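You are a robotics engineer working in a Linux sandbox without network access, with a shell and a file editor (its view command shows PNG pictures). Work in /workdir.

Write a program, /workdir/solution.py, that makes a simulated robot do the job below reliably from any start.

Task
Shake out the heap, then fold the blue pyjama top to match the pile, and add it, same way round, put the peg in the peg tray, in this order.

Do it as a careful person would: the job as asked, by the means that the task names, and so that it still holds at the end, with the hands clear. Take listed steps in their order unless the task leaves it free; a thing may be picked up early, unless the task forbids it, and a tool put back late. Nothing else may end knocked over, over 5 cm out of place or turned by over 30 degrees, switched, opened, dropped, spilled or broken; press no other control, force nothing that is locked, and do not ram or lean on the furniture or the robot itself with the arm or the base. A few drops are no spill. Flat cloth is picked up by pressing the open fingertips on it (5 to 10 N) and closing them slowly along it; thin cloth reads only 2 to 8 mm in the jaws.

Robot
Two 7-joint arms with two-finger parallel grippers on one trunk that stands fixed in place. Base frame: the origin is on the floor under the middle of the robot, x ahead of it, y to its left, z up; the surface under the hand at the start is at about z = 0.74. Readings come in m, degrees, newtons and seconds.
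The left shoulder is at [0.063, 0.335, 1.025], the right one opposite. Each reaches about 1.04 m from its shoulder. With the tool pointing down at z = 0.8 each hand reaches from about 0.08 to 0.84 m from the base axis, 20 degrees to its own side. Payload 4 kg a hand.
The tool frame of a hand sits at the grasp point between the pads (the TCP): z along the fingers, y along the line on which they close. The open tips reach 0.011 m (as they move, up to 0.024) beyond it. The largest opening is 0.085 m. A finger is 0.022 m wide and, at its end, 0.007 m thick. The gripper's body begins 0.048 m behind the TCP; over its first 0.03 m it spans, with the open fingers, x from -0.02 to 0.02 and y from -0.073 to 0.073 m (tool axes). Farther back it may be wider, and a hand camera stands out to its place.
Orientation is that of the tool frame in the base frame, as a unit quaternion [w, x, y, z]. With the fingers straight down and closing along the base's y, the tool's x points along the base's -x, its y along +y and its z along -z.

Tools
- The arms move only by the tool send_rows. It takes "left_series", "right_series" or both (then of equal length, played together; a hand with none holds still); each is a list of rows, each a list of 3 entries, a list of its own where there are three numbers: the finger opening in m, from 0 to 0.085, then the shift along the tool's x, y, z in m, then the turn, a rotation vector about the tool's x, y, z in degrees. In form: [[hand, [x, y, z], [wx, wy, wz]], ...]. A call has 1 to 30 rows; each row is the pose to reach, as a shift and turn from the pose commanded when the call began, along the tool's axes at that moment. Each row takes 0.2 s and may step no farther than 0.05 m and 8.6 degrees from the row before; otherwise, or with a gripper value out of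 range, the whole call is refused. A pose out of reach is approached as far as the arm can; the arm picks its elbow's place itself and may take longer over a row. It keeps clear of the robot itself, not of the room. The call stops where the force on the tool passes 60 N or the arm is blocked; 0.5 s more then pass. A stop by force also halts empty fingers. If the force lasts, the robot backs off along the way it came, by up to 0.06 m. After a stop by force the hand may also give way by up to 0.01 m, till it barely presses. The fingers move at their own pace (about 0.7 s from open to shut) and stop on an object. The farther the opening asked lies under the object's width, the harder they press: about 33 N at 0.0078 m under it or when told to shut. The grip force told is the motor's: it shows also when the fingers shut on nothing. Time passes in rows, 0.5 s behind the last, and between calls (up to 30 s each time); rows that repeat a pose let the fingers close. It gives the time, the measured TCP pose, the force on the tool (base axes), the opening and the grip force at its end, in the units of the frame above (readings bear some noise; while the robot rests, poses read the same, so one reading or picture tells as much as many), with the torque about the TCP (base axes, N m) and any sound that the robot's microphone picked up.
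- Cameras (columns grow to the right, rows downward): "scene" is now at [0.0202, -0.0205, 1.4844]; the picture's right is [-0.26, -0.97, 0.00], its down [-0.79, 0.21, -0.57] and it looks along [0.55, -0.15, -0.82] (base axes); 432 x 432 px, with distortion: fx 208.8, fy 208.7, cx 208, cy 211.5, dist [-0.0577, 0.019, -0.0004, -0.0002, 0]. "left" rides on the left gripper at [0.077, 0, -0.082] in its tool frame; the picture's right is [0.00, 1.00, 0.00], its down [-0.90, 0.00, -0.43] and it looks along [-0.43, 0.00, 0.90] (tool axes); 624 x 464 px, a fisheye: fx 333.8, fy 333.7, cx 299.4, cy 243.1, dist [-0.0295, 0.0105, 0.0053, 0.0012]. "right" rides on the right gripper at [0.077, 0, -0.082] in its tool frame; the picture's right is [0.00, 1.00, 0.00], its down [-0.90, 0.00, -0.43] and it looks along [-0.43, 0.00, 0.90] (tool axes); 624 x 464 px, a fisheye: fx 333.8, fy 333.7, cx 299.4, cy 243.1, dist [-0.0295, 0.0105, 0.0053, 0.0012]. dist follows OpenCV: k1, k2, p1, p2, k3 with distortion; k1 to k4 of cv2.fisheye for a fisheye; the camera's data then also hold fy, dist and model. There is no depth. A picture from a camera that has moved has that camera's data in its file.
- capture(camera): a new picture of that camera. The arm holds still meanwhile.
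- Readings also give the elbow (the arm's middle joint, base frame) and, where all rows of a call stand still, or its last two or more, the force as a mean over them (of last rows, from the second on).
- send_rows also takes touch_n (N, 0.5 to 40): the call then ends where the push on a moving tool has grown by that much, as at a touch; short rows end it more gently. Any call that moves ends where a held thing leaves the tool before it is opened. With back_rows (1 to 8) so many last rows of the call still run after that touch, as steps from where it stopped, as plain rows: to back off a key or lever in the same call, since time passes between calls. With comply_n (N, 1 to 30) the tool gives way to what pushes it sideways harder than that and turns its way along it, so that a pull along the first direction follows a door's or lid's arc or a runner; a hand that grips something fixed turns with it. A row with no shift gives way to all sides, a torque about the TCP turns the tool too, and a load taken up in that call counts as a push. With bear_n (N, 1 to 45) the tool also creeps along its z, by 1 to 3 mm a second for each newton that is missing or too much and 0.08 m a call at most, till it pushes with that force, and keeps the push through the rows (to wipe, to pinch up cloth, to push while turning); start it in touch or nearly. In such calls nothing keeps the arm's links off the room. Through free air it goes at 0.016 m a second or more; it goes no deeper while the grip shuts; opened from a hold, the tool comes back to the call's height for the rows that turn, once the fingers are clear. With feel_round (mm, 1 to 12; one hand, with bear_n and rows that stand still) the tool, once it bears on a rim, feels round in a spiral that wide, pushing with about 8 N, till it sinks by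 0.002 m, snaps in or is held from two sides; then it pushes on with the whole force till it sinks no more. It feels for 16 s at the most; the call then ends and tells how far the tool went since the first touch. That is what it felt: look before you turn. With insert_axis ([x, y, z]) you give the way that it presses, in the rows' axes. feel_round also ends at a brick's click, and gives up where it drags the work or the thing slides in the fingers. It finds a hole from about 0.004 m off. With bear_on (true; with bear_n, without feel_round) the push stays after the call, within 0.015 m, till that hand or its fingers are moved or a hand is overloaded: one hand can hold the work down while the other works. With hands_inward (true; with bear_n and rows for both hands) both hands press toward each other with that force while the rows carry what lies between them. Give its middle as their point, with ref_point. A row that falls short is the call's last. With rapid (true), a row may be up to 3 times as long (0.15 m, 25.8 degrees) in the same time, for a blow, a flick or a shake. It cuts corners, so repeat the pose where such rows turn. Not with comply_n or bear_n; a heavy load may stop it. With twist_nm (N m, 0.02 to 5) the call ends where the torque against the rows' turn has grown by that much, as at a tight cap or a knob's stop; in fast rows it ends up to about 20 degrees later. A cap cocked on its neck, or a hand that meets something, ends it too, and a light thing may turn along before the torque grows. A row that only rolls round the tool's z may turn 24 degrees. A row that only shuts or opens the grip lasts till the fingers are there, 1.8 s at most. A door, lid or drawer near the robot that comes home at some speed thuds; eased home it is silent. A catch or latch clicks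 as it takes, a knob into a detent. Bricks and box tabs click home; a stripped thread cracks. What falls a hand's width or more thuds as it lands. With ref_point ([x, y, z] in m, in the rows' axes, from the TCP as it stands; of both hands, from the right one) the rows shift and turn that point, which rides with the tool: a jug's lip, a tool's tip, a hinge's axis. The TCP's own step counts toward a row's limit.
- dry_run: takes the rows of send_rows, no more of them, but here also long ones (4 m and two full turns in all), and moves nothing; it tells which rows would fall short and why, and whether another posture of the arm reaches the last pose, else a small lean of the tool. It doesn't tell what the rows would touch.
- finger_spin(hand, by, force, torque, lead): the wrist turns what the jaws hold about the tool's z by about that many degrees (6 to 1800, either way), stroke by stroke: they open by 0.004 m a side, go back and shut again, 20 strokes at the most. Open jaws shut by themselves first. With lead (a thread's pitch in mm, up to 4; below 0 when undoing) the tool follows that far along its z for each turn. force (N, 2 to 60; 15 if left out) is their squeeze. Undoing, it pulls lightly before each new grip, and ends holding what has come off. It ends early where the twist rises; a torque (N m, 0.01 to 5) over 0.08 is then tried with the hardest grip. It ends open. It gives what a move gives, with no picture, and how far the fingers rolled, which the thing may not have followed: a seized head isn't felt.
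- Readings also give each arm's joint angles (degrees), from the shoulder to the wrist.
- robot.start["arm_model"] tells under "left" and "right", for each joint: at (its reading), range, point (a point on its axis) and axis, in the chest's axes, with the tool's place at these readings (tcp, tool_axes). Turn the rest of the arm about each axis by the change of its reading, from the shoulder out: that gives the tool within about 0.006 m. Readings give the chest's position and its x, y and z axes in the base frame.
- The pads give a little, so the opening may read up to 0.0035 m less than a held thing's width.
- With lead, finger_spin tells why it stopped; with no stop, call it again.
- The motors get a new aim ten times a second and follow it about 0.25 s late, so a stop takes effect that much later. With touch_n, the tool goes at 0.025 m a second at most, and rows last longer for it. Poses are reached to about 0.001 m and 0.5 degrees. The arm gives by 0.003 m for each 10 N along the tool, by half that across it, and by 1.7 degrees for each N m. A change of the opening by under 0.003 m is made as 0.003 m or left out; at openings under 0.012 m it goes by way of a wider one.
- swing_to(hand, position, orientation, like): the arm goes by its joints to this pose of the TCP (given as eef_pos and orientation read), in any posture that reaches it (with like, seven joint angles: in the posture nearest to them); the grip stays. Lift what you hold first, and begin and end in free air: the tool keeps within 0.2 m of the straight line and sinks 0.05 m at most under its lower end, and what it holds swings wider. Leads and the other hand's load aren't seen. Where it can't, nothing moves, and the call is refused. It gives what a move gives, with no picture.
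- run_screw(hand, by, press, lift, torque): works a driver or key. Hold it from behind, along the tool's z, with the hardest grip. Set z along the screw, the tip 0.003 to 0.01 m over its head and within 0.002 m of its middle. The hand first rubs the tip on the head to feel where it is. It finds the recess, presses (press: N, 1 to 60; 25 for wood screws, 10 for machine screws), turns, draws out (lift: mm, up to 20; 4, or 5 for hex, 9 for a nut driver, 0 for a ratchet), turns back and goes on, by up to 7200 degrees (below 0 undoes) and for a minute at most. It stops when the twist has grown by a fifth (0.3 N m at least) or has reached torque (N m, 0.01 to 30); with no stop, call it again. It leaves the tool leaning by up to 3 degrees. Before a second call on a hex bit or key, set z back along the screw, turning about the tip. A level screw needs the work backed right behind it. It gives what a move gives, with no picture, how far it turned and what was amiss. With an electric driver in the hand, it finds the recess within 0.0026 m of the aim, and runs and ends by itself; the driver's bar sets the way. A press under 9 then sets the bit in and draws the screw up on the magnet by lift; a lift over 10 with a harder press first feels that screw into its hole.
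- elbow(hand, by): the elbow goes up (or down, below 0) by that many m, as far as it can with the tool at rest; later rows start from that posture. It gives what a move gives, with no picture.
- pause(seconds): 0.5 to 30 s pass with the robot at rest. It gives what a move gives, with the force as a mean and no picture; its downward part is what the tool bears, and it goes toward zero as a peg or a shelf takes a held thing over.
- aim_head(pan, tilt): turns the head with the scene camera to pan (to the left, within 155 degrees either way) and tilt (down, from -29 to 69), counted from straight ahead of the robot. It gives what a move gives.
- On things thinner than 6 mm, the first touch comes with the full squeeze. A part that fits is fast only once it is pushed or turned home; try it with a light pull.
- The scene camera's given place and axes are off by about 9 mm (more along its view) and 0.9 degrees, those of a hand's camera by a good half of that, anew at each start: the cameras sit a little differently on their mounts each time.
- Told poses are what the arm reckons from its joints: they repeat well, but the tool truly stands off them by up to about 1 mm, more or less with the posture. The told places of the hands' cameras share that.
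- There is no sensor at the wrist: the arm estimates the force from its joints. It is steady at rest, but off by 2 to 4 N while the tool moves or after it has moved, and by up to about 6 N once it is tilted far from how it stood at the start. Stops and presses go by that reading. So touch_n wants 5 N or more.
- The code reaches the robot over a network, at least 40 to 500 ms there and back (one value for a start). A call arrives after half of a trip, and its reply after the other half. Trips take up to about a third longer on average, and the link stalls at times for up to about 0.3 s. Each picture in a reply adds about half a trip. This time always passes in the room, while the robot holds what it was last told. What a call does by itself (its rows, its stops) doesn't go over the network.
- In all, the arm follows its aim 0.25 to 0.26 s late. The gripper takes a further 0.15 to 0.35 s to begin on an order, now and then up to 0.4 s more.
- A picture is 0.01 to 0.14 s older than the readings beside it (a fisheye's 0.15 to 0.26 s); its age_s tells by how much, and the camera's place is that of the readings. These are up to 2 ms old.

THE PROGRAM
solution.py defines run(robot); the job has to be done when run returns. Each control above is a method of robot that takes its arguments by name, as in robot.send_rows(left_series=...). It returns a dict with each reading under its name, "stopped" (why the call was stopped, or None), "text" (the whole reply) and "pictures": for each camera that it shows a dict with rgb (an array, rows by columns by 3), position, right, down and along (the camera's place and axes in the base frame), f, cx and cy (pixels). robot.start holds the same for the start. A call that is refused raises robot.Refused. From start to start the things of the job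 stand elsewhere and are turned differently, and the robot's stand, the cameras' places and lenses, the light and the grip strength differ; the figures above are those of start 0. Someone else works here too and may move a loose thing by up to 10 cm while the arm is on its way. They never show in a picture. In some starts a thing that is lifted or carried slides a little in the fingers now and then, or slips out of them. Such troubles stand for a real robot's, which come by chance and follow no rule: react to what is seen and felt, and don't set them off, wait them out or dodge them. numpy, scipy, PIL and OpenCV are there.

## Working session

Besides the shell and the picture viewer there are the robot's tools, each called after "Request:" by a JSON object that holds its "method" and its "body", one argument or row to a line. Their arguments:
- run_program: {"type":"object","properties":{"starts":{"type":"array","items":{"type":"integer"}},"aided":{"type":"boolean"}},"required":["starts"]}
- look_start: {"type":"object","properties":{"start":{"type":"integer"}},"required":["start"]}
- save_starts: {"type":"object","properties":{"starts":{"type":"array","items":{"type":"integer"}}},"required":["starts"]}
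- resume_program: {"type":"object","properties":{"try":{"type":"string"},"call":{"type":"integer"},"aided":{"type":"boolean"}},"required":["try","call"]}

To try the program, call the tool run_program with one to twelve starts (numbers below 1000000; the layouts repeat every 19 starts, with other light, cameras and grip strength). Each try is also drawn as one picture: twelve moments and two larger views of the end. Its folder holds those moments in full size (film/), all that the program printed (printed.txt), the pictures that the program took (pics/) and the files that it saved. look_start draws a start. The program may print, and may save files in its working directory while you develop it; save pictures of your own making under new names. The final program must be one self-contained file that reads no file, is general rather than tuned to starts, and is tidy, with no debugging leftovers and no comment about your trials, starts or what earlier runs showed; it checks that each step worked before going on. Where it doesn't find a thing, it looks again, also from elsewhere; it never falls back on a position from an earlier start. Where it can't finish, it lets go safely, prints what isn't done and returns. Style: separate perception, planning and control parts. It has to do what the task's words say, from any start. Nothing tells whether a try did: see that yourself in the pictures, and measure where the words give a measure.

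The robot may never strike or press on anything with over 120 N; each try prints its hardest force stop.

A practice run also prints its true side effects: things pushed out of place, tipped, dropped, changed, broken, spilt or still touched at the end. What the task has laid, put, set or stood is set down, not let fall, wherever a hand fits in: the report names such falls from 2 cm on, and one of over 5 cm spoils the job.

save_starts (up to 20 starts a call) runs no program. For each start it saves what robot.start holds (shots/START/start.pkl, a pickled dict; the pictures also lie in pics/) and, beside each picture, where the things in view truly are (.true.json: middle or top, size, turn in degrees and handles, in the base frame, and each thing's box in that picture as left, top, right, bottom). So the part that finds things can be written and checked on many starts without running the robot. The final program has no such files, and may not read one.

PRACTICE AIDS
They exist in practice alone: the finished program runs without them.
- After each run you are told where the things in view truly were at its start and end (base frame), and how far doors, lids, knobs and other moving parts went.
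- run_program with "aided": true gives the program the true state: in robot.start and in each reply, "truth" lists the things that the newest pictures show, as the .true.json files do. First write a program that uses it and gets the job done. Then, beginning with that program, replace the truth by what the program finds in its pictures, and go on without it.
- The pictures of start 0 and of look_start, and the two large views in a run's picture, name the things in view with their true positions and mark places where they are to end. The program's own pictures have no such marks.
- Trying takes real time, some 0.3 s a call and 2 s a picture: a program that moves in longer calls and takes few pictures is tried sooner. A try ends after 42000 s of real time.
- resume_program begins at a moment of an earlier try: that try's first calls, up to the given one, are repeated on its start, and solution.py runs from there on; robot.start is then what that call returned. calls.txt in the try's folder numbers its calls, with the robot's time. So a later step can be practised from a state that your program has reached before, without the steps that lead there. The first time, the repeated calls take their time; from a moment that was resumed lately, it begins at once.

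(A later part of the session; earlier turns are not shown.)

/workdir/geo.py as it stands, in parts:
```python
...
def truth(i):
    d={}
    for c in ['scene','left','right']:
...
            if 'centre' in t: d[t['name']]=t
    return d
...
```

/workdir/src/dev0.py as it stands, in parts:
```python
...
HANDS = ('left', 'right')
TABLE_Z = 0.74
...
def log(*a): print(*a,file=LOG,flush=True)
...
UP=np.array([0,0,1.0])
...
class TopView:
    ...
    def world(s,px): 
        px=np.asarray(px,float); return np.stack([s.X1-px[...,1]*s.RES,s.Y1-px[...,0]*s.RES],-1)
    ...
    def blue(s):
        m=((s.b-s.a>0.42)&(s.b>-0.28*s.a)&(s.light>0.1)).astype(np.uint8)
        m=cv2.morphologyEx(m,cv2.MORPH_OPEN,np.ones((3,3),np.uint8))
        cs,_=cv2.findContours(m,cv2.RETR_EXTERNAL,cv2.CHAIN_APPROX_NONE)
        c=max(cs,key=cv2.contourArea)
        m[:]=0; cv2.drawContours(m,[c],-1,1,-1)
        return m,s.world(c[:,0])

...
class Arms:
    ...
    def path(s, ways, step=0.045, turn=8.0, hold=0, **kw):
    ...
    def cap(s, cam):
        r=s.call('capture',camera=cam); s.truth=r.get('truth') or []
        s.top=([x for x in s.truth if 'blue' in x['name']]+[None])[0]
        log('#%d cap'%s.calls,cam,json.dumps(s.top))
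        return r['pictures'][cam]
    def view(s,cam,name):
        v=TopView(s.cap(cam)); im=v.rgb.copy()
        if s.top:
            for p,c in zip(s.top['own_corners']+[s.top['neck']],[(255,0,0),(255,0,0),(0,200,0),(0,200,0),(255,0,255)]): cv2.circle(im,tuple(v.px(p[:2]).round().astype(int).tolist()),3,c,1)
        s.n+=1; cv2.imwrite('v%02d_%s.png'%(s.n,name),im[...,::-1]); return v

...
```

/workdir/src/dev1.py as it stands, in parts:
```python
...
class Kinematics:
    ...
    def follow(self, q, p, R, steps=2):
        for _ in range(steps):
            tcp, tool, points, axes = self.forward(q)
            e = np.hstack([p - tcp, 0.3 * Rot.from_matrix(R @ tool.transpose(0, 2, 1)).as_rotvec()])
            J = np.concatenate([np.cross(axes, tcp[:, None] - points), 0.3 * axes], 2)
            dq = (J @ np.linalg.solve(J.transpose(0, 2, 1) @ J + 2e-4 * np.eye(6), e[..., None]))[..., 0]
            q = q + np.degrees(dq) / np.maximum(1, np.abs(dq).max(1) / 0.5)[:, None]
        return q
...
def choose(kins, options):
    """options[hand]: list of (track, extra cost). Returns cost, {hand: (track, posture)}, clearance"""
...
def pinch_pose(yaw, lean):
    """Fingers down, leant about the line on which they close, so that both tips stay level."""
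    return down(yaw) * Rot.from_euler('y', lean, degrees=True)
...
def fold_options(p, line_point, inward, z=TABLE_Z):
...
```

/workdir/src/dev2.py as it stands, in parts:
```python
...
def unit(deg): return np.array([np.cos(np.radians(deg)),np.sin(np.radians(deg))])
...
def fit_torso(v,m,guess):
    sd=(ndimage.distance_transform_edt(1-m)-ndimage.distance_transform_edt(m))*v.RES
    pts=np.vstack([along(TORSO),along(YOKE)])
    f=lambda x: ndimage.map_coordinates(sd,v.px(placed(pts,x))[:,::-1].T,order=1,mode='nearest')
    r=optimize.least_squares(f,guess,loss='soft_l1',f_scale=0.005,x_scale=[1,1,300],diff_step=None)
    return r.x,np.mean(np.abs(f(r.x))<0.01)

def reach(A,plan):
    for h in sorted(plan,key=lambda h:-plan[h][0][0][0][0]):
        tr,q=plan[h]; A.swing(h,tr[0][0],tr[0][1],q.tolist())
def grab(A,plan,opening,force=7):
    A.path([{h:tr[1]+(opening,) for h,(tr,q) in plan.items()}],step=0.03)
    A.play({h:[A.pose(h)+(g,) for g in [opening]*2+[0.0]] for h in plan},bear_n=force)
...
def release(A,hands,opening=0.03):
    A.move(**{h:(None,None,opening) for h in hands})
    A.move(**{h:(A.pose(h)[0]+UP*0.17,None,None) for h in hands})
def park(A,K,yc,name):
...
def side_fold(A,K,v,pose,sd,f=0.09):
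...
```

```bash
cd /workdir && cat src/dev1.py src/dev2.py src/run.py; cat /tmp/t.py; head -c 600 src/devmodel.py
```

```text
# ---------------- kinematics
class Kinematics:
    def __init__(self, start, hand):
        m = start.get('arm_model',DEV_MODEL)[hand]
        self.hand = hand
        self.chest, self.axes = np.array(start['chest position']), np.array(start['chest axes']).T
        self.at, self.range = np.array(m['at']), np.array(m['range'])
        self.point = np.array(m['point']) @ self.axes.T + self.chest
        self.axis = np.array(m['axis']) @ self.axes.T
        self.axis /= np.linalg.norm(self.axis, axis=1)[:, None]
        self.tcp = self.axes @ m['tcp'] + self.chest
        self.tool = self.axes @ np.array(m['tool_axes']).T
    def forward(self, q):
        R, t = np.tile(np.eye(3), (len(q), 1, 1)), np.zeros((len(q), 3))
        points, axes = [], []
        for i, (p, a) in enumerate(zip(self.point, self.axis)):
            points.append(R @ p + t); axes.append(R @ a)
            R = R @ Rot.from_rotvec(np.radians(q[:, i] - self.at[i])[:, None] * a).as_matrix()
            t = points[-1] - R @ p
        return R @ self.tcp + t, R @ self.tool, np.stack(points, 1), np.stack(axes, 1)
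    def follow(self, q, p, R, steps=2):
        for _ in range(steps):
            tcp, tool, points, axes = self.forward(q)
            e = np.hstack([p - tcp, 0.3 * Rot.from_matrix(R @ tool.transpose(0, 2, 1)).as_rotvec()])
            J = np.concatenate([np.cross(axes, tcp[:, None] - points), 0.3 * axes], 2)
            dq = (J @ np.linalg.solve(J.transpose(0, 2, 1) @ J + 2e-4 * np.eye(6), e[..., None]))[..., 0]
            q = q + np.degrees(dq) / np.maximum(1, np.abs(dq).max(1) / 0.5)[:, None]
        return q
    def posture(self, p, R, swivel):
        side = 1 if self.hand == 'left' else -1
        d = p[:, :2] - self.point[1, :2]
        az = np.degrees(np.arctan2(d[:, 1], d[:, 0]))
        yaw = np.degrees(np.arctan2(-R[:, 0, 1], R[:, 1, 1]))
        roll = -side * ((yaw - az) % 360 - 180)
        q = np.zeros((len(p), 7)) + [0, 30, 0, 85, 0, 65, 0]
        q[:, 0], q[:, 2], q[:, 4] = -side * az - 0.9 * swivel, -1.1 * swivel, 0.6 * swivel
        q[:, 6] = np.clip(roll - 0.3*swivel, -160, 160)
        return self.follow(q, p, R, 12)
    def balls(self, q):
        tcp, tool, points, _ = self.forward(q)
        mix = lambda a, b, ts: [a + (b - a) * t for t in ts]
        x, y, z = tool[..., 0], tool[..., 1], tool[..., 2]
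        c = (mix(points[:, 1], points[:, 3], (0.4, 0.6, 0.8)) + [points[:, 3]] + mix(points[:, 3], points[:, 5], (0.2, 0.4, 0.6, 0.8, 1))
             + [tcp - z * s for s in (0.24, 0.17, 0.11)] + [tcp - z * 0.06 + y * s for s in (-0.03, 0.03)] + [tcp, tcp - z * 0.09 + x * 0.077, tcp - z * 0.17 + x * 0.05])
        return np.stack(c, 1)
RADII = np.array([0.05] * 3 + [0.07] + [0.05] * 4 + [0.055] + [0.045] * 3 + [0.03] * 2 + [0.02, 0.03, 0.04])

def simulate(kin, tracks, swivels, sub=3):
    """tracks: per option a list of (p, R). Returns cost per option, balls [option, moment, ball, 3], first posture."""
    P = np.array([[w[0] for w in t] for t in tracks]); R = np.array([[w[1].as_matrix() for w in t] for t in tracks])
    q0 = q = kin.posture(P[:, 0], R[:, 0], np.array(swivels, float))
    cost = np.zeros(len(P)); balls = []
    for k in range(P.shape[1]):
        j = max(k - 1, 0)
        turn = Rot.from_matrix(R[:, j].transpose(0, 2, 1) @ R[:, k]).as_rotvec()
        for t in (np.arange(1, sub + 1) / sub if k else [1]):
            p = P[:, j] + (P[:, k] - P[:, j]) * t
            q = kin.follow(q, p, R[:, j] @ Rot.from_rotvec(turn * t).as_matrix())
            b = kin.balls(q); balls.append(b)
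            margin = np.minimum(q - kin.range[:, 0], kin.range[:, 1] - q)
            margin[:, 3] = np.minimum(q[:, 3] - 18, kin.range[3, 1] - q[:, 3]+4)
            margin[:, 5] = np.minimum(margin[:, 5]+5, q[:,5]+5)
            c = (np.maximum(0, 1 - margin / np.array([30,30,30,12,40,14,25])) ** 2).sum(1) + np.maximum(0, np.linalg.norm(b[:, 14] - p, axis=1) - 0.002) * 300
            cost = np.maximum(cost, c)
    return cost, np.stack(balls, 1), q0

def choose(kins, options):
    """options[hand]: list of (track, extra cost). Returns cost, {hand: (track, posture)}, clearance"""
    best = {}
    for h, opts in options.items():
        full = [(t, c + s / 400, s) for t, c in opts for s in (0, 25, 50)]
        cost, balls, q0 = simulate(kins[h], [f[0] for f in full], [f[2] for f in full])
        cost += [f[1] for f in full]
        keep = np.argsort(cost)[:24]
        best[h] = [(cost[i], balls[i].astype(np.float32), full[i][0], q0[i]) for i in keep]
    if len(best) == 1:
        (h, b), = best.items()
        return b[0][0], {h: b[0][2:]}, 1
    top = None
    for l in best['left']:
        for r in best['right']:
            if top and l[0] + r[0] > top[0]: break
            gap = (np.linalg.norm(l[1][:, :, None] - r[1][:, None], axis=-1) - RADII[:, None] - RADII).min()
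            c = l[0] + r[0] + max(0, 1 - gap / 0.06) ** 2 * 1.5
            if not top or c < top[0]: top = (c, {'left': l[2:], 'right': r[2:]}, gap)
    return top

def pinch_pose(yaw, lean):
    """Fingers down, leant about the line on which they close, so that both tips stay level."""
    return down(yaw) * Rot.from_euler('y', lean, degrees=True)
def tip_drop(lean): return 0.024*np.cos(np.radians(lean))+0.011*abs(np.sin(np.radians(lean)))

def fold_options(p, line_point, inward, z=TABLE_Z):
    r = (line_point - p) @ inward
    base = np.degrees(np.arctan2(inward[1], inward[0])) - 90
    opts = []
    for dy in (0, 45, 90, 135, 180, 225, 270, 315):
        for lean in (0, -12, 12, -24, 24):
            R = pinch_pose(base + dy, lean)
            tip = lambda xy, h: np.r_[xy, z + h] - R.apply([0, 0, 0.024]) + [0,0,0.011*abs(np.sin(np.radians(lean)))]
            track = [(tip(p, 0.15), R), (tip(p, 0.004), R)]
            track += [(tip(p + inward * r * (1 - np.cos(a)), 0.012 * a / np.pi + 0.85 * r * np.sin(a)), R) for a in np.radians([45,90,135,180])]
            opts.append((track, (lean / 40) ** 2 + 0.25*abs(np.sin(np.radians(dy)))))
    return opts

TORSO=np.array([(0.25,0.161),(0.10,0.159),(0,0.151),(0,-0.151),(0.10,-0.159),(0.25,-0.161)])
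YOKE=np.array([(0.395,0.137),(0.443,0.055),(0.432,0),(0.443,-0.055),(0.395,-0.137)])
def along(poly,step=0.01):
    t=np.r_[0,np.cumsum(np.linalg.norm(np.diff(poly,axis=0),axis=1))]; u=np.linspace(0,t[-1],int(t[-1]/step)+1)
    return np.stack([np.interp(u,t,poly[:,k]) for k in (0,1)],1)
def unit(deg): return np.array([np.cos(np.radians(deg)),np.sin(np.radians(deg))])
def placed(pts,pose): return pose[:2]+np.outer(pts[:,0],unit(pose[2]))+np.outer(pts[:,1],unit(pose[2]+90))
def fit_torso(v,m,guess):
    sd=(ndimage.distance_transform_edt(1-m)-ndimage.distance_transform_edt(m))*v.RES
    pts=np.vstack([along(TORSO),along(YOKE)])
    f=lambda x: ndimage.map_coordinates(sd,v.px(placed(pts,x))[:,::-1].T,order=1,mode='nearest')
    r=optimize.least_squares(f,guess,loss='soft_l1',f_scale=0.005,x_scale=[1,1,300],diff_step=None)
    return r.x,np.mean(np.abs(f(r.x))<0.01)

def reach(A,plan):
    for h in sorted(plan,key=lambda h:-plan[h][0][0][0][0]):
        tr,q=plan[h]; A.swing(h,tr[0][0],tr[0][1],q.tolist())
def grab(A,plan,opening,force=7):
    A.path([{h:tr[1]+(opening,) for h,(tr,q) in plan.items()}],step=0.03)
    A.play({h:[A.pose(h)+(g,) for g in [opening]*2+[0.0]] for h in plan},bear_n=force)
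def follow(A,plan,a,b=None,**kw):
    n=len(next(iter(plan.values()))[0])
    A.path([{h:tr[k]+(None,) for h,(tr,q) in plan.items()} for k in range(a,b or n)],**kw)
def release(A,hands,opening=0.03):
    A.move(**{h:(None,None,opening) for h in hands})
    A.move(**{h:(A.pose(h)[0]+UP*0.17,None,None) for h in hands})
def park(A,K,yc,name):
    spots={'right':([0.42,-0.4,1.1],down(200)),'left':([0.46,yc+0.02,1.22],down(90,20))}
    for h,(p,R) in spots.items():
        q=K[h].posture(np.array([p]),R.as_matrix()[None],np.array([10.]))[0]
        try: A.swing(h,p,R,q.tolist())
        except A.robot.Refused as e:
            log('refused',e); o=[x for x in HANDS if x!=h][0]
            A.move(**{o:(A.pose(o)[0]+[0,0.15 if o=='left' else -0.15,0.05],None,None)}); A.swing(h,p,R,q.tolist())
    A.move(left=(None,None,0.085))
    return A.view('left',name)

def side_fold(A,K,v,pose,sd,f=0.09):
    m,o=v.blue(); ax,lat=unit(pose[2]),unit(pose[2]+90)*sd
    pts=v.world(np.argwhere(m)[:,::-1])-pose[:2]; u,w=pts@ax,pts@lat
    hem=pose[:2]+ax*0.022+lat*(w[(u>0.012)&(u<0.035)].max()-0.018)
    sel=(u>0.30); wm=w[sel].max(); us=np.clip(u[sel&(w>wm-0.015)].max()-0.015,0.31,0.38)
    sl=pose[:2]+ax*us+lat*(w[np.abs(u-us)<0.008].max()-0.018)
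    log('fold',hem,sl,us,wm)
    line=pose[:2]+lat*f
    plans=[choose(K,{a:fold_options(hem,line,-lat),b:fold_options(sl,line,-lat)}) for a,b in (HANDS,HANDS[::-1])]
    cost,plan,gap=min(plans,key=lambda p:p[0]); log('plan',cost,gap,{h:plan[h][1].round() for h in plan})
    reach(A,plan); grab(A,plan,0.03); follow(A,plan,2,step=0.03); release(A,HANDS)

def stack_options(p,pose,sd,pile,half,hem_s=0.10):
    c,ang,zt=pile; a=unit(ang); hang=(p-pose[:2])@unit(pose[2]); opts=[]
    side=-unit(ang+90)*sd
    turn=(ang-pose[2]-180+180)%360-180
    at=lambda s,h: np.r_[c+a*s+side*half,zt+h]
    end=0.1145-(0.443-hang)
    for yaw in np.arange(0,360,90)+pose[2]:
        for lean in (0,-12,12):
          for tilt in (0,20):
            R=pinch_pose(yaw,lean); R2=Rot.from_euler('z',turn,degrees=True)*R
            R3=Rot.from_rotvec(-np.r_[unit(ang+90),0]*tilt,degrees=True)*R2
            tip=lambda P,R: (P-R.apply([0,0,0.024]),R)
            tr=[tip(np.r_[p,TABLE_Z+0.15],R),tip(np.r_[p,TABLE_Z+0.006],R),tip(np.r_[p-unit(pose[2])*0.06,TABLE_Z+0.2],R),
                tip(np.r_[p-unit(pose[2])*0.16,zt+hang+0.03],Rot.from_euler('y',-tilt,degrees=True)*R),
                tip(at(hem_s+0.01,hang+0.03),R3),tip(at(hem_s,hang+0.005),R3),tip(at(hem_s-0.07,hang-0.04),R3),tip(at(-0.115,hang-hem_s-0.115+0.01),R2),
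                tip(at(-0.06,0.195),R2),tip(at(0.02,0.13),R2),tip(at(end-0.01,0.05),R2),tip(at(end,0.018),R2)]
            opts.append((tr,(lean/40)**2+0.4*abs(np.sin(np.radians(yaw-pose[2])))+tilt/100))
    return opts

def stack(A,K,v,pose,pile):
    m,o=v.blue(); ax,lat=unit(pose[2]),unit(pose[2]+90)
    pts=v.world(np.argwhere(m)[:,::-1])-pose[:2]; u,w=pts@ax,pts@lat
    us=0.40; sel=np.abs(u-us)<0.008; lo,hi=w[sel].min()+0.018,w[sel].max()-0.018; log('shoulders',lo,hi,u.max())
    P={'right':pose[:2]+ax*us+lat*hi,'left':pose[:2]+ax*us+lat*lo}
    cost,plan,gap=choose(K,{h:stack_options(P[h],pose,sd,pile,(hi-lo)/2) for h,sd in (('right',1),('left',-1))})
    log('plan',cost,gap,{h:plan[h][1].round() for h in plan})
    reach(A,plan); grab(A,plan,0.04); follow(A,plan,2,5); A.cap('scene'); follow(A,plan,5,8,step=0.03); A.cap('scene'); follow(A,plan,8,step=0.03); release(A,HANDS,0.04)
def run(robot):
    A = Arms(robot); K={h:Kinematics(robot.start,h) for h in HANDS}
    A.call('aim_head',pan=-10,tilt=58)
    A.cap('scene'); t=[x for x in A.truth if 'yellow' in x['name']][0]; pile=(np.array(t['centre'][:2]),t['yaw']+90,0.79)
    v=A.view('left','pre'); m,o=v.blue()
    pose,sc=fit_torso(v,m,[o[:,0].max(),o[:,1].mean(),180]); log(pose,sc); yc=pose[1]
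    for sd in (1,-1):
        side_fold(A,K,v,pose,sd); v=park(A,K,yc,'side')
    stack(A,K,v,pose,pile)
    v=park(A,K,pile[0][1]+0.05,'end'); A.cap('scene')
import sys; sys.path[:0]=['/workdir']
from solution import *
import geo,glob
s=geo.start(0); K={h:Kinematics(s,h) for h in HANDS}
v=TopView(geo.load(sorted(glob.glob('/workdir/runs/009_start0/pics/*left.png'))[-1])); m,o=v.blue()
pose,sc=fit_torso(v,m,[o[:,0].max(),o[:,1].mean(),180]); print(pose,sc)
ax,lat=unit(pose[2]),unit(pose[2]+90)
P={'right':pose[:2]+ax*0.4+lat*0.07,'left':pose[:2]+ax*0.4-lat*0.07}
cost,plan,gap=choose(K,{h:stack_options(P[h],pose,sd,(np.array([0.373,-0.324]),2,0.79),0.07) for h,sd in (('right',1),('left',-1))})
print(cost,gap)
for h in plan: print(plan[h][1]); print(np.array([np.r_[w[0],w[1].apply([0,0,1]),w[1].apply([1,0,0])] for w in plan[h][0]]))

DEV_MODEL={'left': {'at': [32.84, 23.59, -22.53, 76.42, 8.98, 81.73, 125.03], 'range': [[-175.0, 175.0], [-126.0, 126.0], [-175.0, 175.0], [2.0, 145.0], [-175.0, 175.0], [-117.0, 117.0], [-175.0, 175.0]], 'point': [[0.06, 0.33, -0.1284], [0.0629, 0.3345, 0.0], [0.1371, 0.2942, 0.1928], [0.2028, 0.2448, 0.3866], [0.3161, 0.0722, 0.3575], [0.3762, -0.0137, 0.3422], [0.3762, -0.0136, 0.1748]], 'axis': [[0.0, 0.0, -1.0], [0.5423, 0.8402, 0.0], [0.3362, -0.217, 0.9164], [0.7959, 0.5857, -0.1533], [0.5683, -0.8101, -0.1442], [0.8187, 0.5742, 0.0012], [0.0007, 0.001, -1.0]], 'slides': [False, False,
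```

```bash
cd /workdir && cat geo.py sheet.py; ls runs/009_start0 runs/009_start0/*; cat runs/009_start0/calls.txt; cat runs/009_start0/log.txt | cut -c1-420; cat shots/0/pics/*scene.true.json | head -c 3000
```

```text
import numpy as np, cv2, json, pickle
def project(cam,P):
    P=np.asarray(P,float); d=P-np.asarray(cam['position'])
    x=d@np.asarray(cam['right']); y=d@np.asarray(cam['down']); z=d@np.asarray(cam['along'])
    k=cam['dist']
    if cam['model']=='fisheye':
        r=np.hypot(x,y)+1e-12; th=np.arctan2(r,z)
        td=th*(1+k[0]*th**2+k[1]*th**4+k[2]*th**6+k[3]*th**8)
        u=x/r*td; v=y/r*td
    else:
        z=np.maximum(z,1e-3)
        a=x/z;b=y/z;r2=a*a+b*b
        g=1+k[0]*r2+k[1]*r2**2+k[4]*r2**3
        u=a*g+2*k[2]*a*b+k[3]*(r2+2*a*a); v=b*g+k[2]*(r2+2*b*b)+2*k[3]*a*b
    return np.stack([cam['f']*u+cam['cx'],cam['fy']*v+cam['cy']],-1)
def ortho(cam,z,x0,x1,y0,y1,res=0.001,rgb=None):
    xs=x1-res*np.arange(round((x1-x0)/res)); ys=y1-res*np.arange(round((y1-y0)/res))
    X,Y=np.meshgrid(xs,ys,indexing='ij')
    uv=project(cam,np.stack([X,Y,X*0+z],-1)).astype(np.float32)
    return cv2.remap(cam['rgb'] if rgb is None else rgb,uv[...,0],uv[...,1],cv2.INTER_LINEAR)
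def load(p):
    p=p.replace('.png','')
    c=json.load(open(p+'.json')); c['rgb']=cv2.imread(p+'.png')[...,::-1].copy(); return c
def start(i): return pickle.load(open(f'/workdir/shots/{i}/start.pkl','rb'))
def truth(i):
    d={}
    for c in ['scene','left','right']:
        for t in json.load(open(f'/workdir/shots/{i}/pics/000_{c}.true.json'))['things']:
            if 'centre' in t: d[t['name']]=t
    return d
def grid(ims,n):
    ims=list(ims)
    while len(ims)%n: ims.append(ims[0]*0)
    return np.vstack([np.hstack(ims[i:i+n]) for i in range(0,len(ims),n)])
import sys,glob,cv2,numpy as np
from geo import grid
run=sys.argv[1]; pats=sys.argv[2].split(','); n=int(sys.argv[3]) if len(sys.argv)>3 else 6; sc=float(sys.argv[4]) if len(sys.argv)>4 else 0.8
ims=[]
for pat in pats:
  for d in sorted(glob.glob(f'runs/{run}*'),key=lambda d:(d[:9],int(d.split('start')[1]))):
    for f in sorted(glob.glob(f'{d}/v*{pat}*.png')):
        im=cv2.imread(f)[75:455,130:490]; im=cv2.resize(im,None,fx=sc,fy=sc,interpolation=cv2.INTER_AREA)
        cv2.putText(im,d.split('start')[1]+' '+f.split('/')[-1][1:-4],(3,14),0,0.5,(0,0,255),1); ims.append(im)
cv2.imwrite('view/a.png',grid(ims,n))
runs/009_start0/calls.txt
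runs/009_start0/film.png
runs/009_start0/log.txt
runs/009_start0/printed.txt
runs/009_start0/solution.py
runs/009_start0/v01_pre.png
runs/009_start0/v02_flat.png

runs/009_start0:
calls.txt
film
film.png
log.txt
pics
printed.txt
solution.py
v01_pre.png
v02_flat.png

runs/009_start0/film:
00_77s.png
01_88s.png
02_88s.png
03_95s.png
04_95s.png
05_95s.png
06_95s.png
07_102s.png
08_102s.png
09_108s.png
10_108s.png
11_108s.png

runs/009_start0/pics:
036_left.json
036_left.png
037_left.json
037_left.png
044_scene.json
044_scene.png
049_left.json
049_left.png
050_scene.json
050_scene.png
1 9.5 s swing_to
2 14.3 s swing_to
3 14.6 s capture
4 18.0 s send_rows
5 21.5 s send_rows
6 25.9 s send_rows
7 30.0 s send_rows
8 35.0 s send_rows
9 36.6 s send_rows
10 40.5 s send_rows
11 40.8 s capture
12 45.1 s send_rows
13 52.7 s send_rows
14 56.9 s send_rows
15 58.5 s aim_head
16 61.5 s send_rows
17 61.7 s capture
18 65.0 s send_rows
19 65.3 s capture
20 70.6 s send_rows
21 72.2 s send_rows
22 77.2 s send_rows
23 77.5 s capture
24 77.9 s capture
25 82.1 s send_rows
26 88.4 s send_rows
27 92.4 s send_rows
28 95.0 s send_rows
29 95.3 s capture
30 100.2 s send_rows
31 102.5 s send_rows
32 106.8 s send_rows
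33 107.1 s capture
34 107.6 s capture
#1 cap left {"name": "blue pyjama top", "centre": [0.342, 0.101, 0.747], "corners": [[0.23, -0.141, 0.748], [0.54, -0.055, 0.745], [0.524, 0.257, 0.75], [0.242, 0.335, 0.751]], "top_z": 0.764, "own_corners": [[0.522, 0.248, 0.744], [0.54, -0.055, 0.745], [0.246, -0.132, 0.743], [0.264, 0.322, 0.742]], "lies_open": 0.7, "neck": [0.33, 0.088, 0.741]}
[array([0.51 , 0.245]), array([ 0.526, -0.031])]
#2 15 7s t=82.1 | L p[0.5096,0.2443,0.7683] f[-0.9,1.3,0.0] w0.0276 q[13,42,3,104,-4,34,-7] | R p[0.5255,-0.03,0.7688] f[0.4,-0.2,0.0] w0.0283 q[23,52,-17,82,18,48,-46]
#3 4 81s t=88.4 | L p[0.5121,0.2425,0.7662] f[-1.7,-0.8,8.0] w0.0032 q[12,42,3,104,-4,34,-7] | R p[0.5268,-0.0278,0.7658] f[-1.7,2.4,5.9] w0.0032 q[23,52,-17,82,18,48,-46]
#4 16 44s t=92.4 | L p[0.238,0.2442,1.2561] f[0.1,-1.6,-2.9] w0.0032 q[21,-12,-3,78,0,115,-24] | R p[0.2389,-0.0303,1.2557] f[0.1,1.7,-0.9] w0.0032 q[40,10,-25,58,5,114,-64]
   off left 0.0043 0.5
   off right 0.0047 0.6
#5 8 26s t=95.0 | L p[0.2384,0.2438,1.2561] f[-1.6,-0.9,1.1] w0.0032 q[20,-12,-4,78,0,115,-24] | R p[0.2386,-0.0293,1.2556] f[-0.3,-0.1,-2.6] w0.0032 q[39,10,-28,57,5,114,-64]
#6 cap scene {"name": "blue pyjama top", "centre": [0.205, 0.116, 1.033], "corners": [[0.18, -0.056, 0.896], [0.253, -0.038, 1.222], [0.258, 0.241, 1.232], [0.143, 0.271, 0.899]], "top_z": 1.244, "own_corners": [[0.251, 0.243, 1.238], [0.253, -0.038, 1.222], [0.23, -0.05, 0.893], [0.207, 0.262, 0.912]], "lies_open": 0.22, "neck": [0.177, 0.128, 0.842]}
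#7 16 52s t=100.2 | L p[0.6868,0.2467,0.7738] f[-1.9,-1.0,-0.8] w0.0032 q[10,59,5,61,-5,60,-5] | R p[0.6829,-0.0303,0.7709] f[0.4,2.0,-2.0] w0.0032 q[20,65,-15,51,15,61,-33]
   off right 0.0068 0.7
#8 1 19s t=102.5 | L p[0.6868,0.2475,0.7738] f[-1.7,0.4,-0.8] w0.0353 q[10,59,5,61,-5,60,-5] | R p[0.6829,-0.0306,0.7702] f[-0.6,1.9,-1.4] w0.0353 q[20,65,-15,51,15,60,-33]
#9 14 8s t=106.8 | L p[0.4613,0.088,1.2197] f[0.3,1.1,-0.7] w0.0851 q[28,11,-14,66,16,89,49] | R p[0.4208,-0.3998,1.0984] f[0.4,0.7,-2.0] w0.0847 q[-29,9,-21,88,3,84,28]
#10 cap left {"name": "blue pyjama top", "centre": [0.477, 0.11, 0.745], "corners": [[0.697, -0.043, 0.742], [0.703, 0.257, 0.753], [0.329, 0.272, 0.747], [0.33, -0.054, 0.756]], "top_z": 0.776, "own_corners": [[0.703, 0.248, 0.75], [0.697, -0.043, 0.742], [0.397, -0.051, 0.741], [0.404, 0.273, 0.741]], "lies_open": 0.9, "neck": [0.278, 0.114, 0.742]}
#11 cap scene {"name": "blue pyjama top", "centre": [0.477, 0.11, 0.745], "corners": [[0.697, -0.043, 0.742], [0.703, 0.257, 0.753], [0.329, 0.272, 0.747], [0.33, -0.054, 0.756]], "top_z": 0.776, "own_corners": [[0.703, 0.248, 0.75], [0.697, -0.043, 0.742], [0.397, -0.051, 0.741], [0.404, 0.273, 0.741]], "lies_open": 0.9, "neck": [0.278, 0.114, 0.742]}
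{"time_s": 0.0, "things": [{"name": "blue pyjama top", "centre": [0.447, 0.101, 0.772], "corners": [[0.518, 0.001, 0.744], [0.548, 0.05, 0.744], [0.4, 0.218, 0.748], [0.348, 0.145, 0.742]], "top_z": 0.851, "own_corners": [[0.526, 0.105, 0.741], [0.454, 0.097, 0.741], [0.398, 0.199, 0.741], [0.502, 0.024, 0.741]], "lies_open": 0.2, "neck": [0.363, 0.123, 0.745], "box": [126, 215, 178, 264]}, {"name": "peg", "centre": [0.334, -0.508, 0.748], "size": [0.078, 0.02, 0.016], "yaw": -99.0, "tilt": 0, "foot_top_z": [0.74, 0.756], "box": [297, 223, 318, 230]}, {"name": "peg tray", "top": [0.687, -0.39, 0.744], "size": [0.09, 0.12], "yaw": -86.0}, {"name": "folded yellow pyjama top", "centre": [0.373, -0.324, 0.779], "size": [0.189, 0.229, 0.021], "yaw": -88.0, "tilt": 0, "foot_top_z": [0.769, 0.79], "box": [235, 202, 296, 255]}, {"name": "folded green pyjama top", "centre": [0.371, -0.321, 0.758], "size": [0.189, 0.229, 0.021], "yaw": -91.0, "tilt": 0, "foot_top_z": [0.746, 0.77], "box": [234, 216, 293, 258]}, {"name": "linen board", "centre": [0.37, -0.321, 0.744], "size": [0.24, 0.28, 0.008], "yaw": -89.0, "tilt": 0, "foot_top_z": [0.74, 0.748], "box": [223, 198, 306, 271]}, {"name": "peg tray", "centre": [0.687, -0.39, 0.755], "size": [0.1, 0.13, 0.03], "yaw": -86.0, "tilt": 0, "foot_top_z": [0.74, 0.77], "box": [235, 160, 264, 186]}]}
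```

View /workdir/start0/pics/000_scene.png

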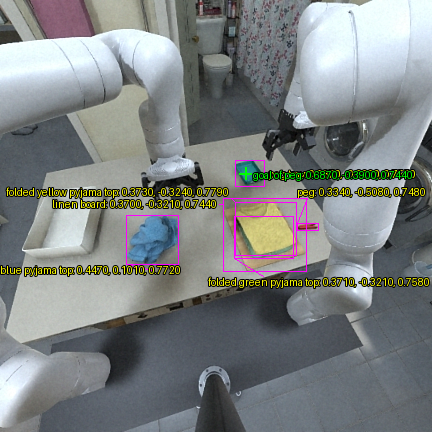

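View /workdir/view/a.png

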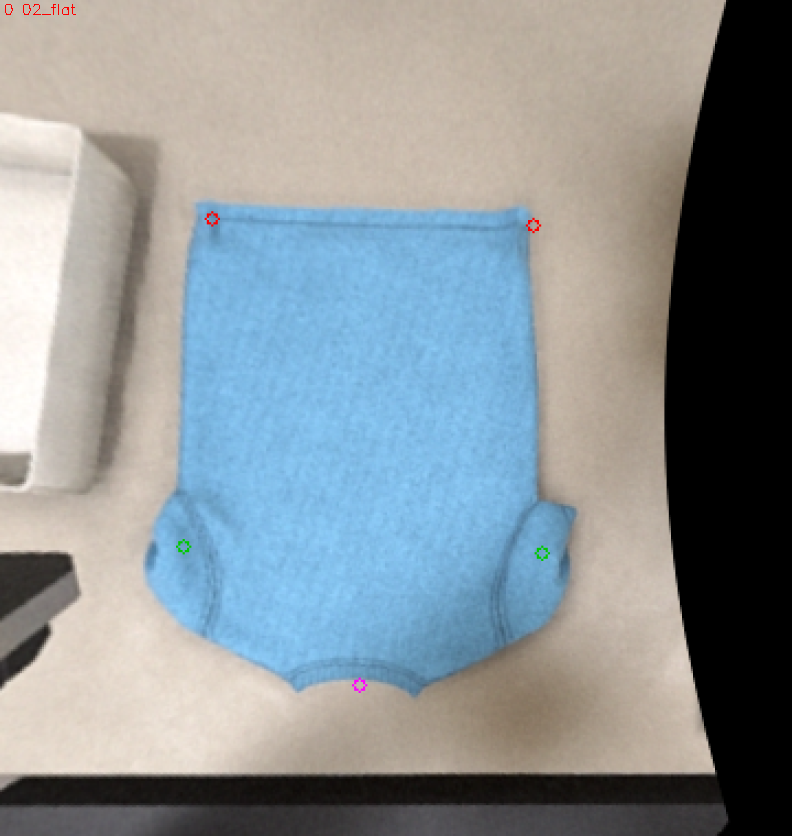

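```bash
cd /workdir && cat >> src/dev2.py <<'EOF'

def half_fold(A,K,v,pose,mid=0.218):
    m,o=v.blue(); ax,lat=unit(pose[2]),unit(pose[2]+90)
    pts=v.world(np.argwhere(m)[:,::-1])-pose[:2]; u,w=pts@ax,pts@lat
    sel=np.abs(u-0.03)<0.008; lo,hi=w[sel].min()+0.022,w[sel].max()-0.022
    P={h:pose[:2]+lat*s+ax*(u[np.abs(w-s)<0.008].min()+0.018) for h,s in (('right',hi),('left',lo))}
    log('half',lo,hi,P,u.min(),u.max())
    cost,plan,gap=choose(K,{h:fold_options(P[h],pose[:2]+ax*mid,ax,TABLE_Z+0.004) for h in HANDS})
    log('plan',cost,gap,{h:plan[h][1].round() for h in plan})
    reach(A,plan); grab(A,plan,0.03); follow(A,plan,2,step=0.035); release(A,HANDS)

def carry_options(p,pose,sd,pile,half,hang=0.205):
    c,ang,zt=pile; a=unit(ang); opts=[]; ax=unit(pose[2])
    side=-unit(ang+90)*sd
    turn=(ang-pose[2]-180+180)%360-180
    at=lambda s,h: np.r_[c+a*s+side*half,zt+h]
    end=0.1145-hang
    for yaw in np.array([90,270])+pose[2]:
        for lean in (0,-12,12,-24,24):
          for tilt in (-12,0,15):
            R=pinch_pose(yaw,lean); R2=Rot.from_euler('z',turn,degrees=True)*R
            R3=Rot.from_rotvec(-np.r_[unit(ang+90),0]*tilt,degrees=True)*R2
            tip=lambda P,R: (P-R.apply([0,0,0.024])+UP*0.011*abs(np.sin(np.radians(lean))),R)
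            tr=[tip(np.r_[p,TABLE_Z+0.15],R),tip(np.r_[p,TABLE_Z+0.015],R),tip(np.r_[p+ax*0.05,TABLE_Z+0.12],R),
                tip(np.r_[p+ax*0.12,zt+hang+0.04],R),
                tip(at(0.13,hang+0.04),R2),tip(at(0.11,hang-0.005),R2),tip(at(0.02,hang*0.62),R3),tip(at(end+0.03,0.05),R3),tip(at(end,0.018),R3)]
            opts.append((tr,(lean/40)**2+(15-tilt)/100))
    return opts

def carry(A,K,v,pose,pile):
    m,o=v.blue(); ax,lat=unit(pose[2]),unit(pose[2]+90)
    pts=v.world(np.argwhere(m)[:,::-1])-pose[:2]; u,w=pts@ax,pts@lat
    sel=np.abs(u-u.min()-0.035)<0.008; lo,hi=w[sel].min()+0.025,w[sel].max()-0.025
    P={h:pose[:2]+lat*s+ax*(u[np.abs(w-s)<0.008].min()+0.02) for h,s in (('right',hi),('left',lo))}
    log('carry',lo,hi,P,u.min(),u.max())
    cost,plan,gap=choose(K,{h:carry_options(P[h],pose,sd,pile,(hi-lo)/2,u.max()-u.min()-0.012) for h,sd in (('right',1),('left',-1))})
    log('plan',cost,gap,{h:plan[h][1].round() for h in plan})
    if A is None: return plan
    reach(A,plan); grab(A,plan,0.05); follow(A,plan,2,5); A.cap('scene'); follow(A,plan,5,step=0.03); A.cap('scene'); release(A,HANDS,0.04)
EOF
cat > src/run.py <<'EOF'
def run(robot):
    A = Arms(robot); K={h:Kinematics(robot.start,h) for h in HANDS}
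    A.cap('scene'); t=[x for x in A.truth if 'yellow' in x['name']][0]; pile=(np.array(t['centre'][:2]),t['yaw']+90,0.79)
    v=A.view('left','pre'); m,o=v.blue()
    pose,sc=fit_torso(v,m,[o[:,0].max(),o[:,1].mean(),180]); log(pose,sc); yc=pose[1]
    for sd in (1,-1):
        side_fold(A,K,v,pose,sd); v=park(A,K,yc,'side')
    half_fold(A,K,v,pose); v=park(A,K,yc,'half')
    carry(A,K,v,pose,pile)
    v=park(A,K,pile[0][1]+0.15,'end'); A.cap('scene')
EOF
cat src/dev0.py src/devmodel.py src/dev1.py src/dev2.py src/run.py > solution.py
cat > /tmp/t.py <<'EOF'
import sys; sys.path[:0]=['/workdir']
from solution import *
import geo,glob
s=geo.start(0); K={h:Kinematics(s,h) for h in HANDS}
pose=np.array([0.713,0.113,180.])
ax,lat=unit(pose[2]),unit(pose[2]+90)
P={'right':pose[:2]+ax*0.24+lat*0.068,'left':pose[:2]+ax*0.24-lat*0.068}
for i in range(19):
    t=geo.truth(i); y=t['folded yellow pyjama top']
    cost,plan,gap=choose(K,{h:carry_options(P[h],pose,sd,(np.array(y['centre'][:2]),y['yaw']+90,0.79),0.068) for h,sd in (('right',1),('left',-1))})
    print(i,y['centre'],y['yaw']+90,round(cost,2),round(gap,3),[plan[h][1].round() for h in plan])
cost,plan,gap=choose(K,{h:fold_options(pose[:2]+ax*0.018+lat*s,pose[:2]+ax*0.218,ax) for h,s in (('right',0.07),('left',-0.07))}); print(cost,gap)
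EOF
cd /tmp && time python3 t.py
```

```text
0 [0.373, -0.324, 0.779] 2.0 1.19 0.065 [array([ -7.,  26., -12., 106., -25.,  50., 103.]), array([  34.,   35.,   -4.,   84.,   -9.,   54., -122.])]
1 [0.362, -0.292, 0.779] -2.0 0.99 0.065 [array([ -7.,  26., -12., 106., -25.,  50., 103.]), array([  34.,   35.,   -4.,   84.,   -9.,   54., -122.])]
2 [0.415, -0.207, 0.779] 8.0 0.51 0.074 [array([  6.,  24.,  -6., 103., -12.,  51., -94.]), array([  42.,   40.,    0.,   74.,   -0.,   67., -132.])]
3 [0.417, -0.245, 0.779] 11.0 0.6 0.065 [array([ -7.,  26., -12., 106., -25.,  50., 103.]), array([  34.,   35.,   -4.,   84.,   -9.,   54., -122.])]
4 [0.37, -0.339, 0.779] -4.0 3.41 0.101 [array([ -7.,  26., -12., 106., -25.,  50., -77.]), array([  42.,   40.,    0.,   74.,   -0.,   67., -132.])]
5 [0.46, -0.167, 0.779] 24.0 0.45 0.062 [array([ -7.,  26., -12., 106., -25.,  50., 103.]), array([  34.,   35.,   -4.,   84.,   -9.,   54., -122.])]
6 [0.455, -0.29, 0.779] -14.0 25.33 0.091 [array([ -38.,   41.,  -63.,  105.,   17.,   47., -116.]), array([  42.,   40.,    0.,   74.,   -0.,   67., -132.])]
7 [0.424, -0.273, 0.779] -5.0 2.95 0.101 [array([ -7.,  26., -12., 106., -25.,  50., -77.]), array([  42.,   40.,    0.,   74.,   -0.,   67., -132.])]
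8 [0.486, -0.246, 0.779] 3.0 2.76 0.101 [array([ -7.,  26., -12., 106., -25.,  50., -77.]), array([  42.,   40.,    0.,   74.,   -0.,   67., -132.])]
9 [0.373, -0.249, 0.779] -11.0 1.16 0.101 [array([ -7.,  26., -12., 106., -25.,  50., -77.]), array([  42.,   40.,    0.,   74.,   -0.,   67., -132.])]
10 [0.481, -0.234, 0.779] 25.0 0.45 0.062 [array([ -7.,  26., -12., 106., -25.,  50., 103.]), array([  34.,   35.,   -4.,   84.,   -9.,   54., -122.])]
11 [0.462, -0.16, 0.779] -11.0 1.84 0.101 [array([ -7.,  26., -12., 106., -25.,  50., -77.]), array([  42.,   40.,    0.,   74.,   -0.,   67., -132.])]
12 [0.393, -0.208, 0.779] 11.0 0.55 0.037 [array([  6.,  24.,  -6., 103., -12.,  51.,  86.]), array([  34.,   35.,   -4.,   84.,   -9.,   54., -122.])]
13 [0.418, -0.278, 0.779] 16.0 0.46 0.065 [array([ -7.,  26., -12., 106., -25.,  50., 103.]), array([  34.,   35.,   -4.,   84.,   -9.,   54., -122.])]
14 [0.381, -0.235, 0.779] 15.0 0.56 0.037 [array([  6.,  24.,  -6., 103., -12.,  51.,  86.]), array([  34.,   35.,   -4.,   84.,   -9.,   54., -122.])]
15 [0.535, -0.298, 0.779] 20.0 3.04 0.073 [array([ -7.,  26., -12., 106., -25.,  50., -77.]), array([  48.,   47.,    3.,   61.,    6.,   81., -137.])]
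16 [0.356, -0.349, 0.779] 0.0 1.83 0.065 [array([ -7.,  26., -12., 106., -25.,  50., 103.]), array([  34.,   35.,   -4.,   84.,   -9.,   54., -122.])]
17 [0.478, -0.181, 0.779] 14.0 0.4 0.073 [array([  6.,  24.,  -6., 103., -12.,  51., -94.]), array([  42.,   40.,    0.,   74.,   -0.,   67., -132.])]
18 [0.412, -0.226, 0.779] 28.0 0.45 0.062 [array([ -7.,  26., -12., 106., -25.,  50., 103.]), array([  34.,   35.,   -4.,   84.,   -9.,   54., -122.])]
0.41782454479678305 0.04653932094573975
real	0m3.470s
user	0m3.141s
sys	0m0.146s
```

Request:
{"method": "resume_program", "body": {
  "try": "009_start0",
  "call": 34,
  "aided": true
}}

```text
start 0: the program crashed; ended at 269 s after 49 calls; force stops 0; side effects: none; picture: runs/010_start0/film.png
truly, at the start (base frame, m): blue pyjama top middle [0.447, 0.101, 0.772], its own corners (two of the hem, then the upper outer ends) [[0.526, 0.105, 0.741], [0.454, 0.097, 0.741], [0.398, 0.199, 0.741], [0.502, 0.024, 0.741]], the middle of its top edge [0.363, 0.123, 0.745], 20% lying open; peg middle [0.334, -0.508, 0.748], turned -99.0 degrees; peg tray top [0.687, -0.39, 0.744], turned -86.0 degrees; folded yellow pyjama top middle [0.373, -0.324, 0.779], turned -88.0 degrees; folded green pyjama top middle [0.371, -0.321, 0.758], turned -91.0 degrees; linen board middle [0.37, -0.321, 0.744], turned -89.0 degrees; peg tray middle [0.687, -0.39, 0.755], turned -86.0 degrees
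truly, at the end (base frame, m): blue pyjama top middle [0.333, -0.332, 0.805], its own corners (two of the hem, then the upper outer ends) [[0.439, -0.233, 0.797], [0.442, -0.372, 0.795], [0.319, -0.368, 0.816], [0.346, -0.248, 0.805]], the middle of its top edge [0.437, -0.367, 0.811], 26% lying open; peg middle [0.334, -0.508, 0.748], turned -99.0 degrees; peg tray top [0.687, -0.39, 0.744], turned -86.0 degrees; folded yellow pyjama top middle [0.373, -0.324, 0.779], turned -88.0 degrees; folded green pyjama top middle [0.371, -0.321, 0.758], turned -91.0 degrees; linen board middle [0.37, -0.321, 0.744], turned -89.0 degrees
Traceback (most recent call last):
  File "solution.py", line 314, in park
    try: A.swing(h,p,R,q.tolist())
         ~~~~~~~^^^^^^^^^^^^^^^^^^
  File "solution.py", line 103, in swing
    x,y,z,w=R.as_quat(); s.call('swing_to',hand=h,position=list(map(float,p)),orientation=[w,x,y,z],like=like); s.aim[h]=s.measured(h)
                         ~~~~~~^^^^^^^^^^^^^^^^^^^^^^^^^^^^^^^^^^^^^^^^^^^^^^^^^^^^^^^^^^^^^^^^^^^^^^^^^^^^^^^
  File "solution.py", line 98, in call
    t=time.time(); r=getattr(s.robot,name)(**kw); s.calls+=1
                     ~~~~~~~~~~~~~~~~~~~~~^^^^^^
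Refused: it found no way there; nothing moved

During handling of the above exception, another exception occurred:

Traceback (most recent call last):
  File "solution.py", line 408, in run
    v=park(A,K,pile[0][1]+0.15,'end'); A.cap('scene')
  File "solution.py", line 317, in park
    A.move(**{o:(A.pose(o)[0]+[0,0.15 if o=='left' else -0.15,0.05],None,None)}); A.swing(h,p,R,q.tolist())
                                                                                  ~~~~~~~^^^^^^^^^^^^^^^^^^
  File "solution.py", line 103, in swing
    x,y,z,w=R.as_quat(); s.call('swing_to',hand=h,position=list(map(float,p)),orientation=[w,x,y,z],like=like); s.aim[h]=s.measured(h)
                         ~~~~~~^^^^^^^^^^^^^^^^^^^^^^^^^^^^^^^^^^^^^^^^^^^^^^^^^^^^^^^^^^^^^^^^^^^^^^^^^^^^^^^
  File "solution.py", line 98, in call
    t=time.time(); r=getattr(s.robot,name)(**kw); s.calls+=1
                     ~~~~~~~~~~~~~~~~~~~~~^^^^^^
Refused: it found no way there; nothing moved
```

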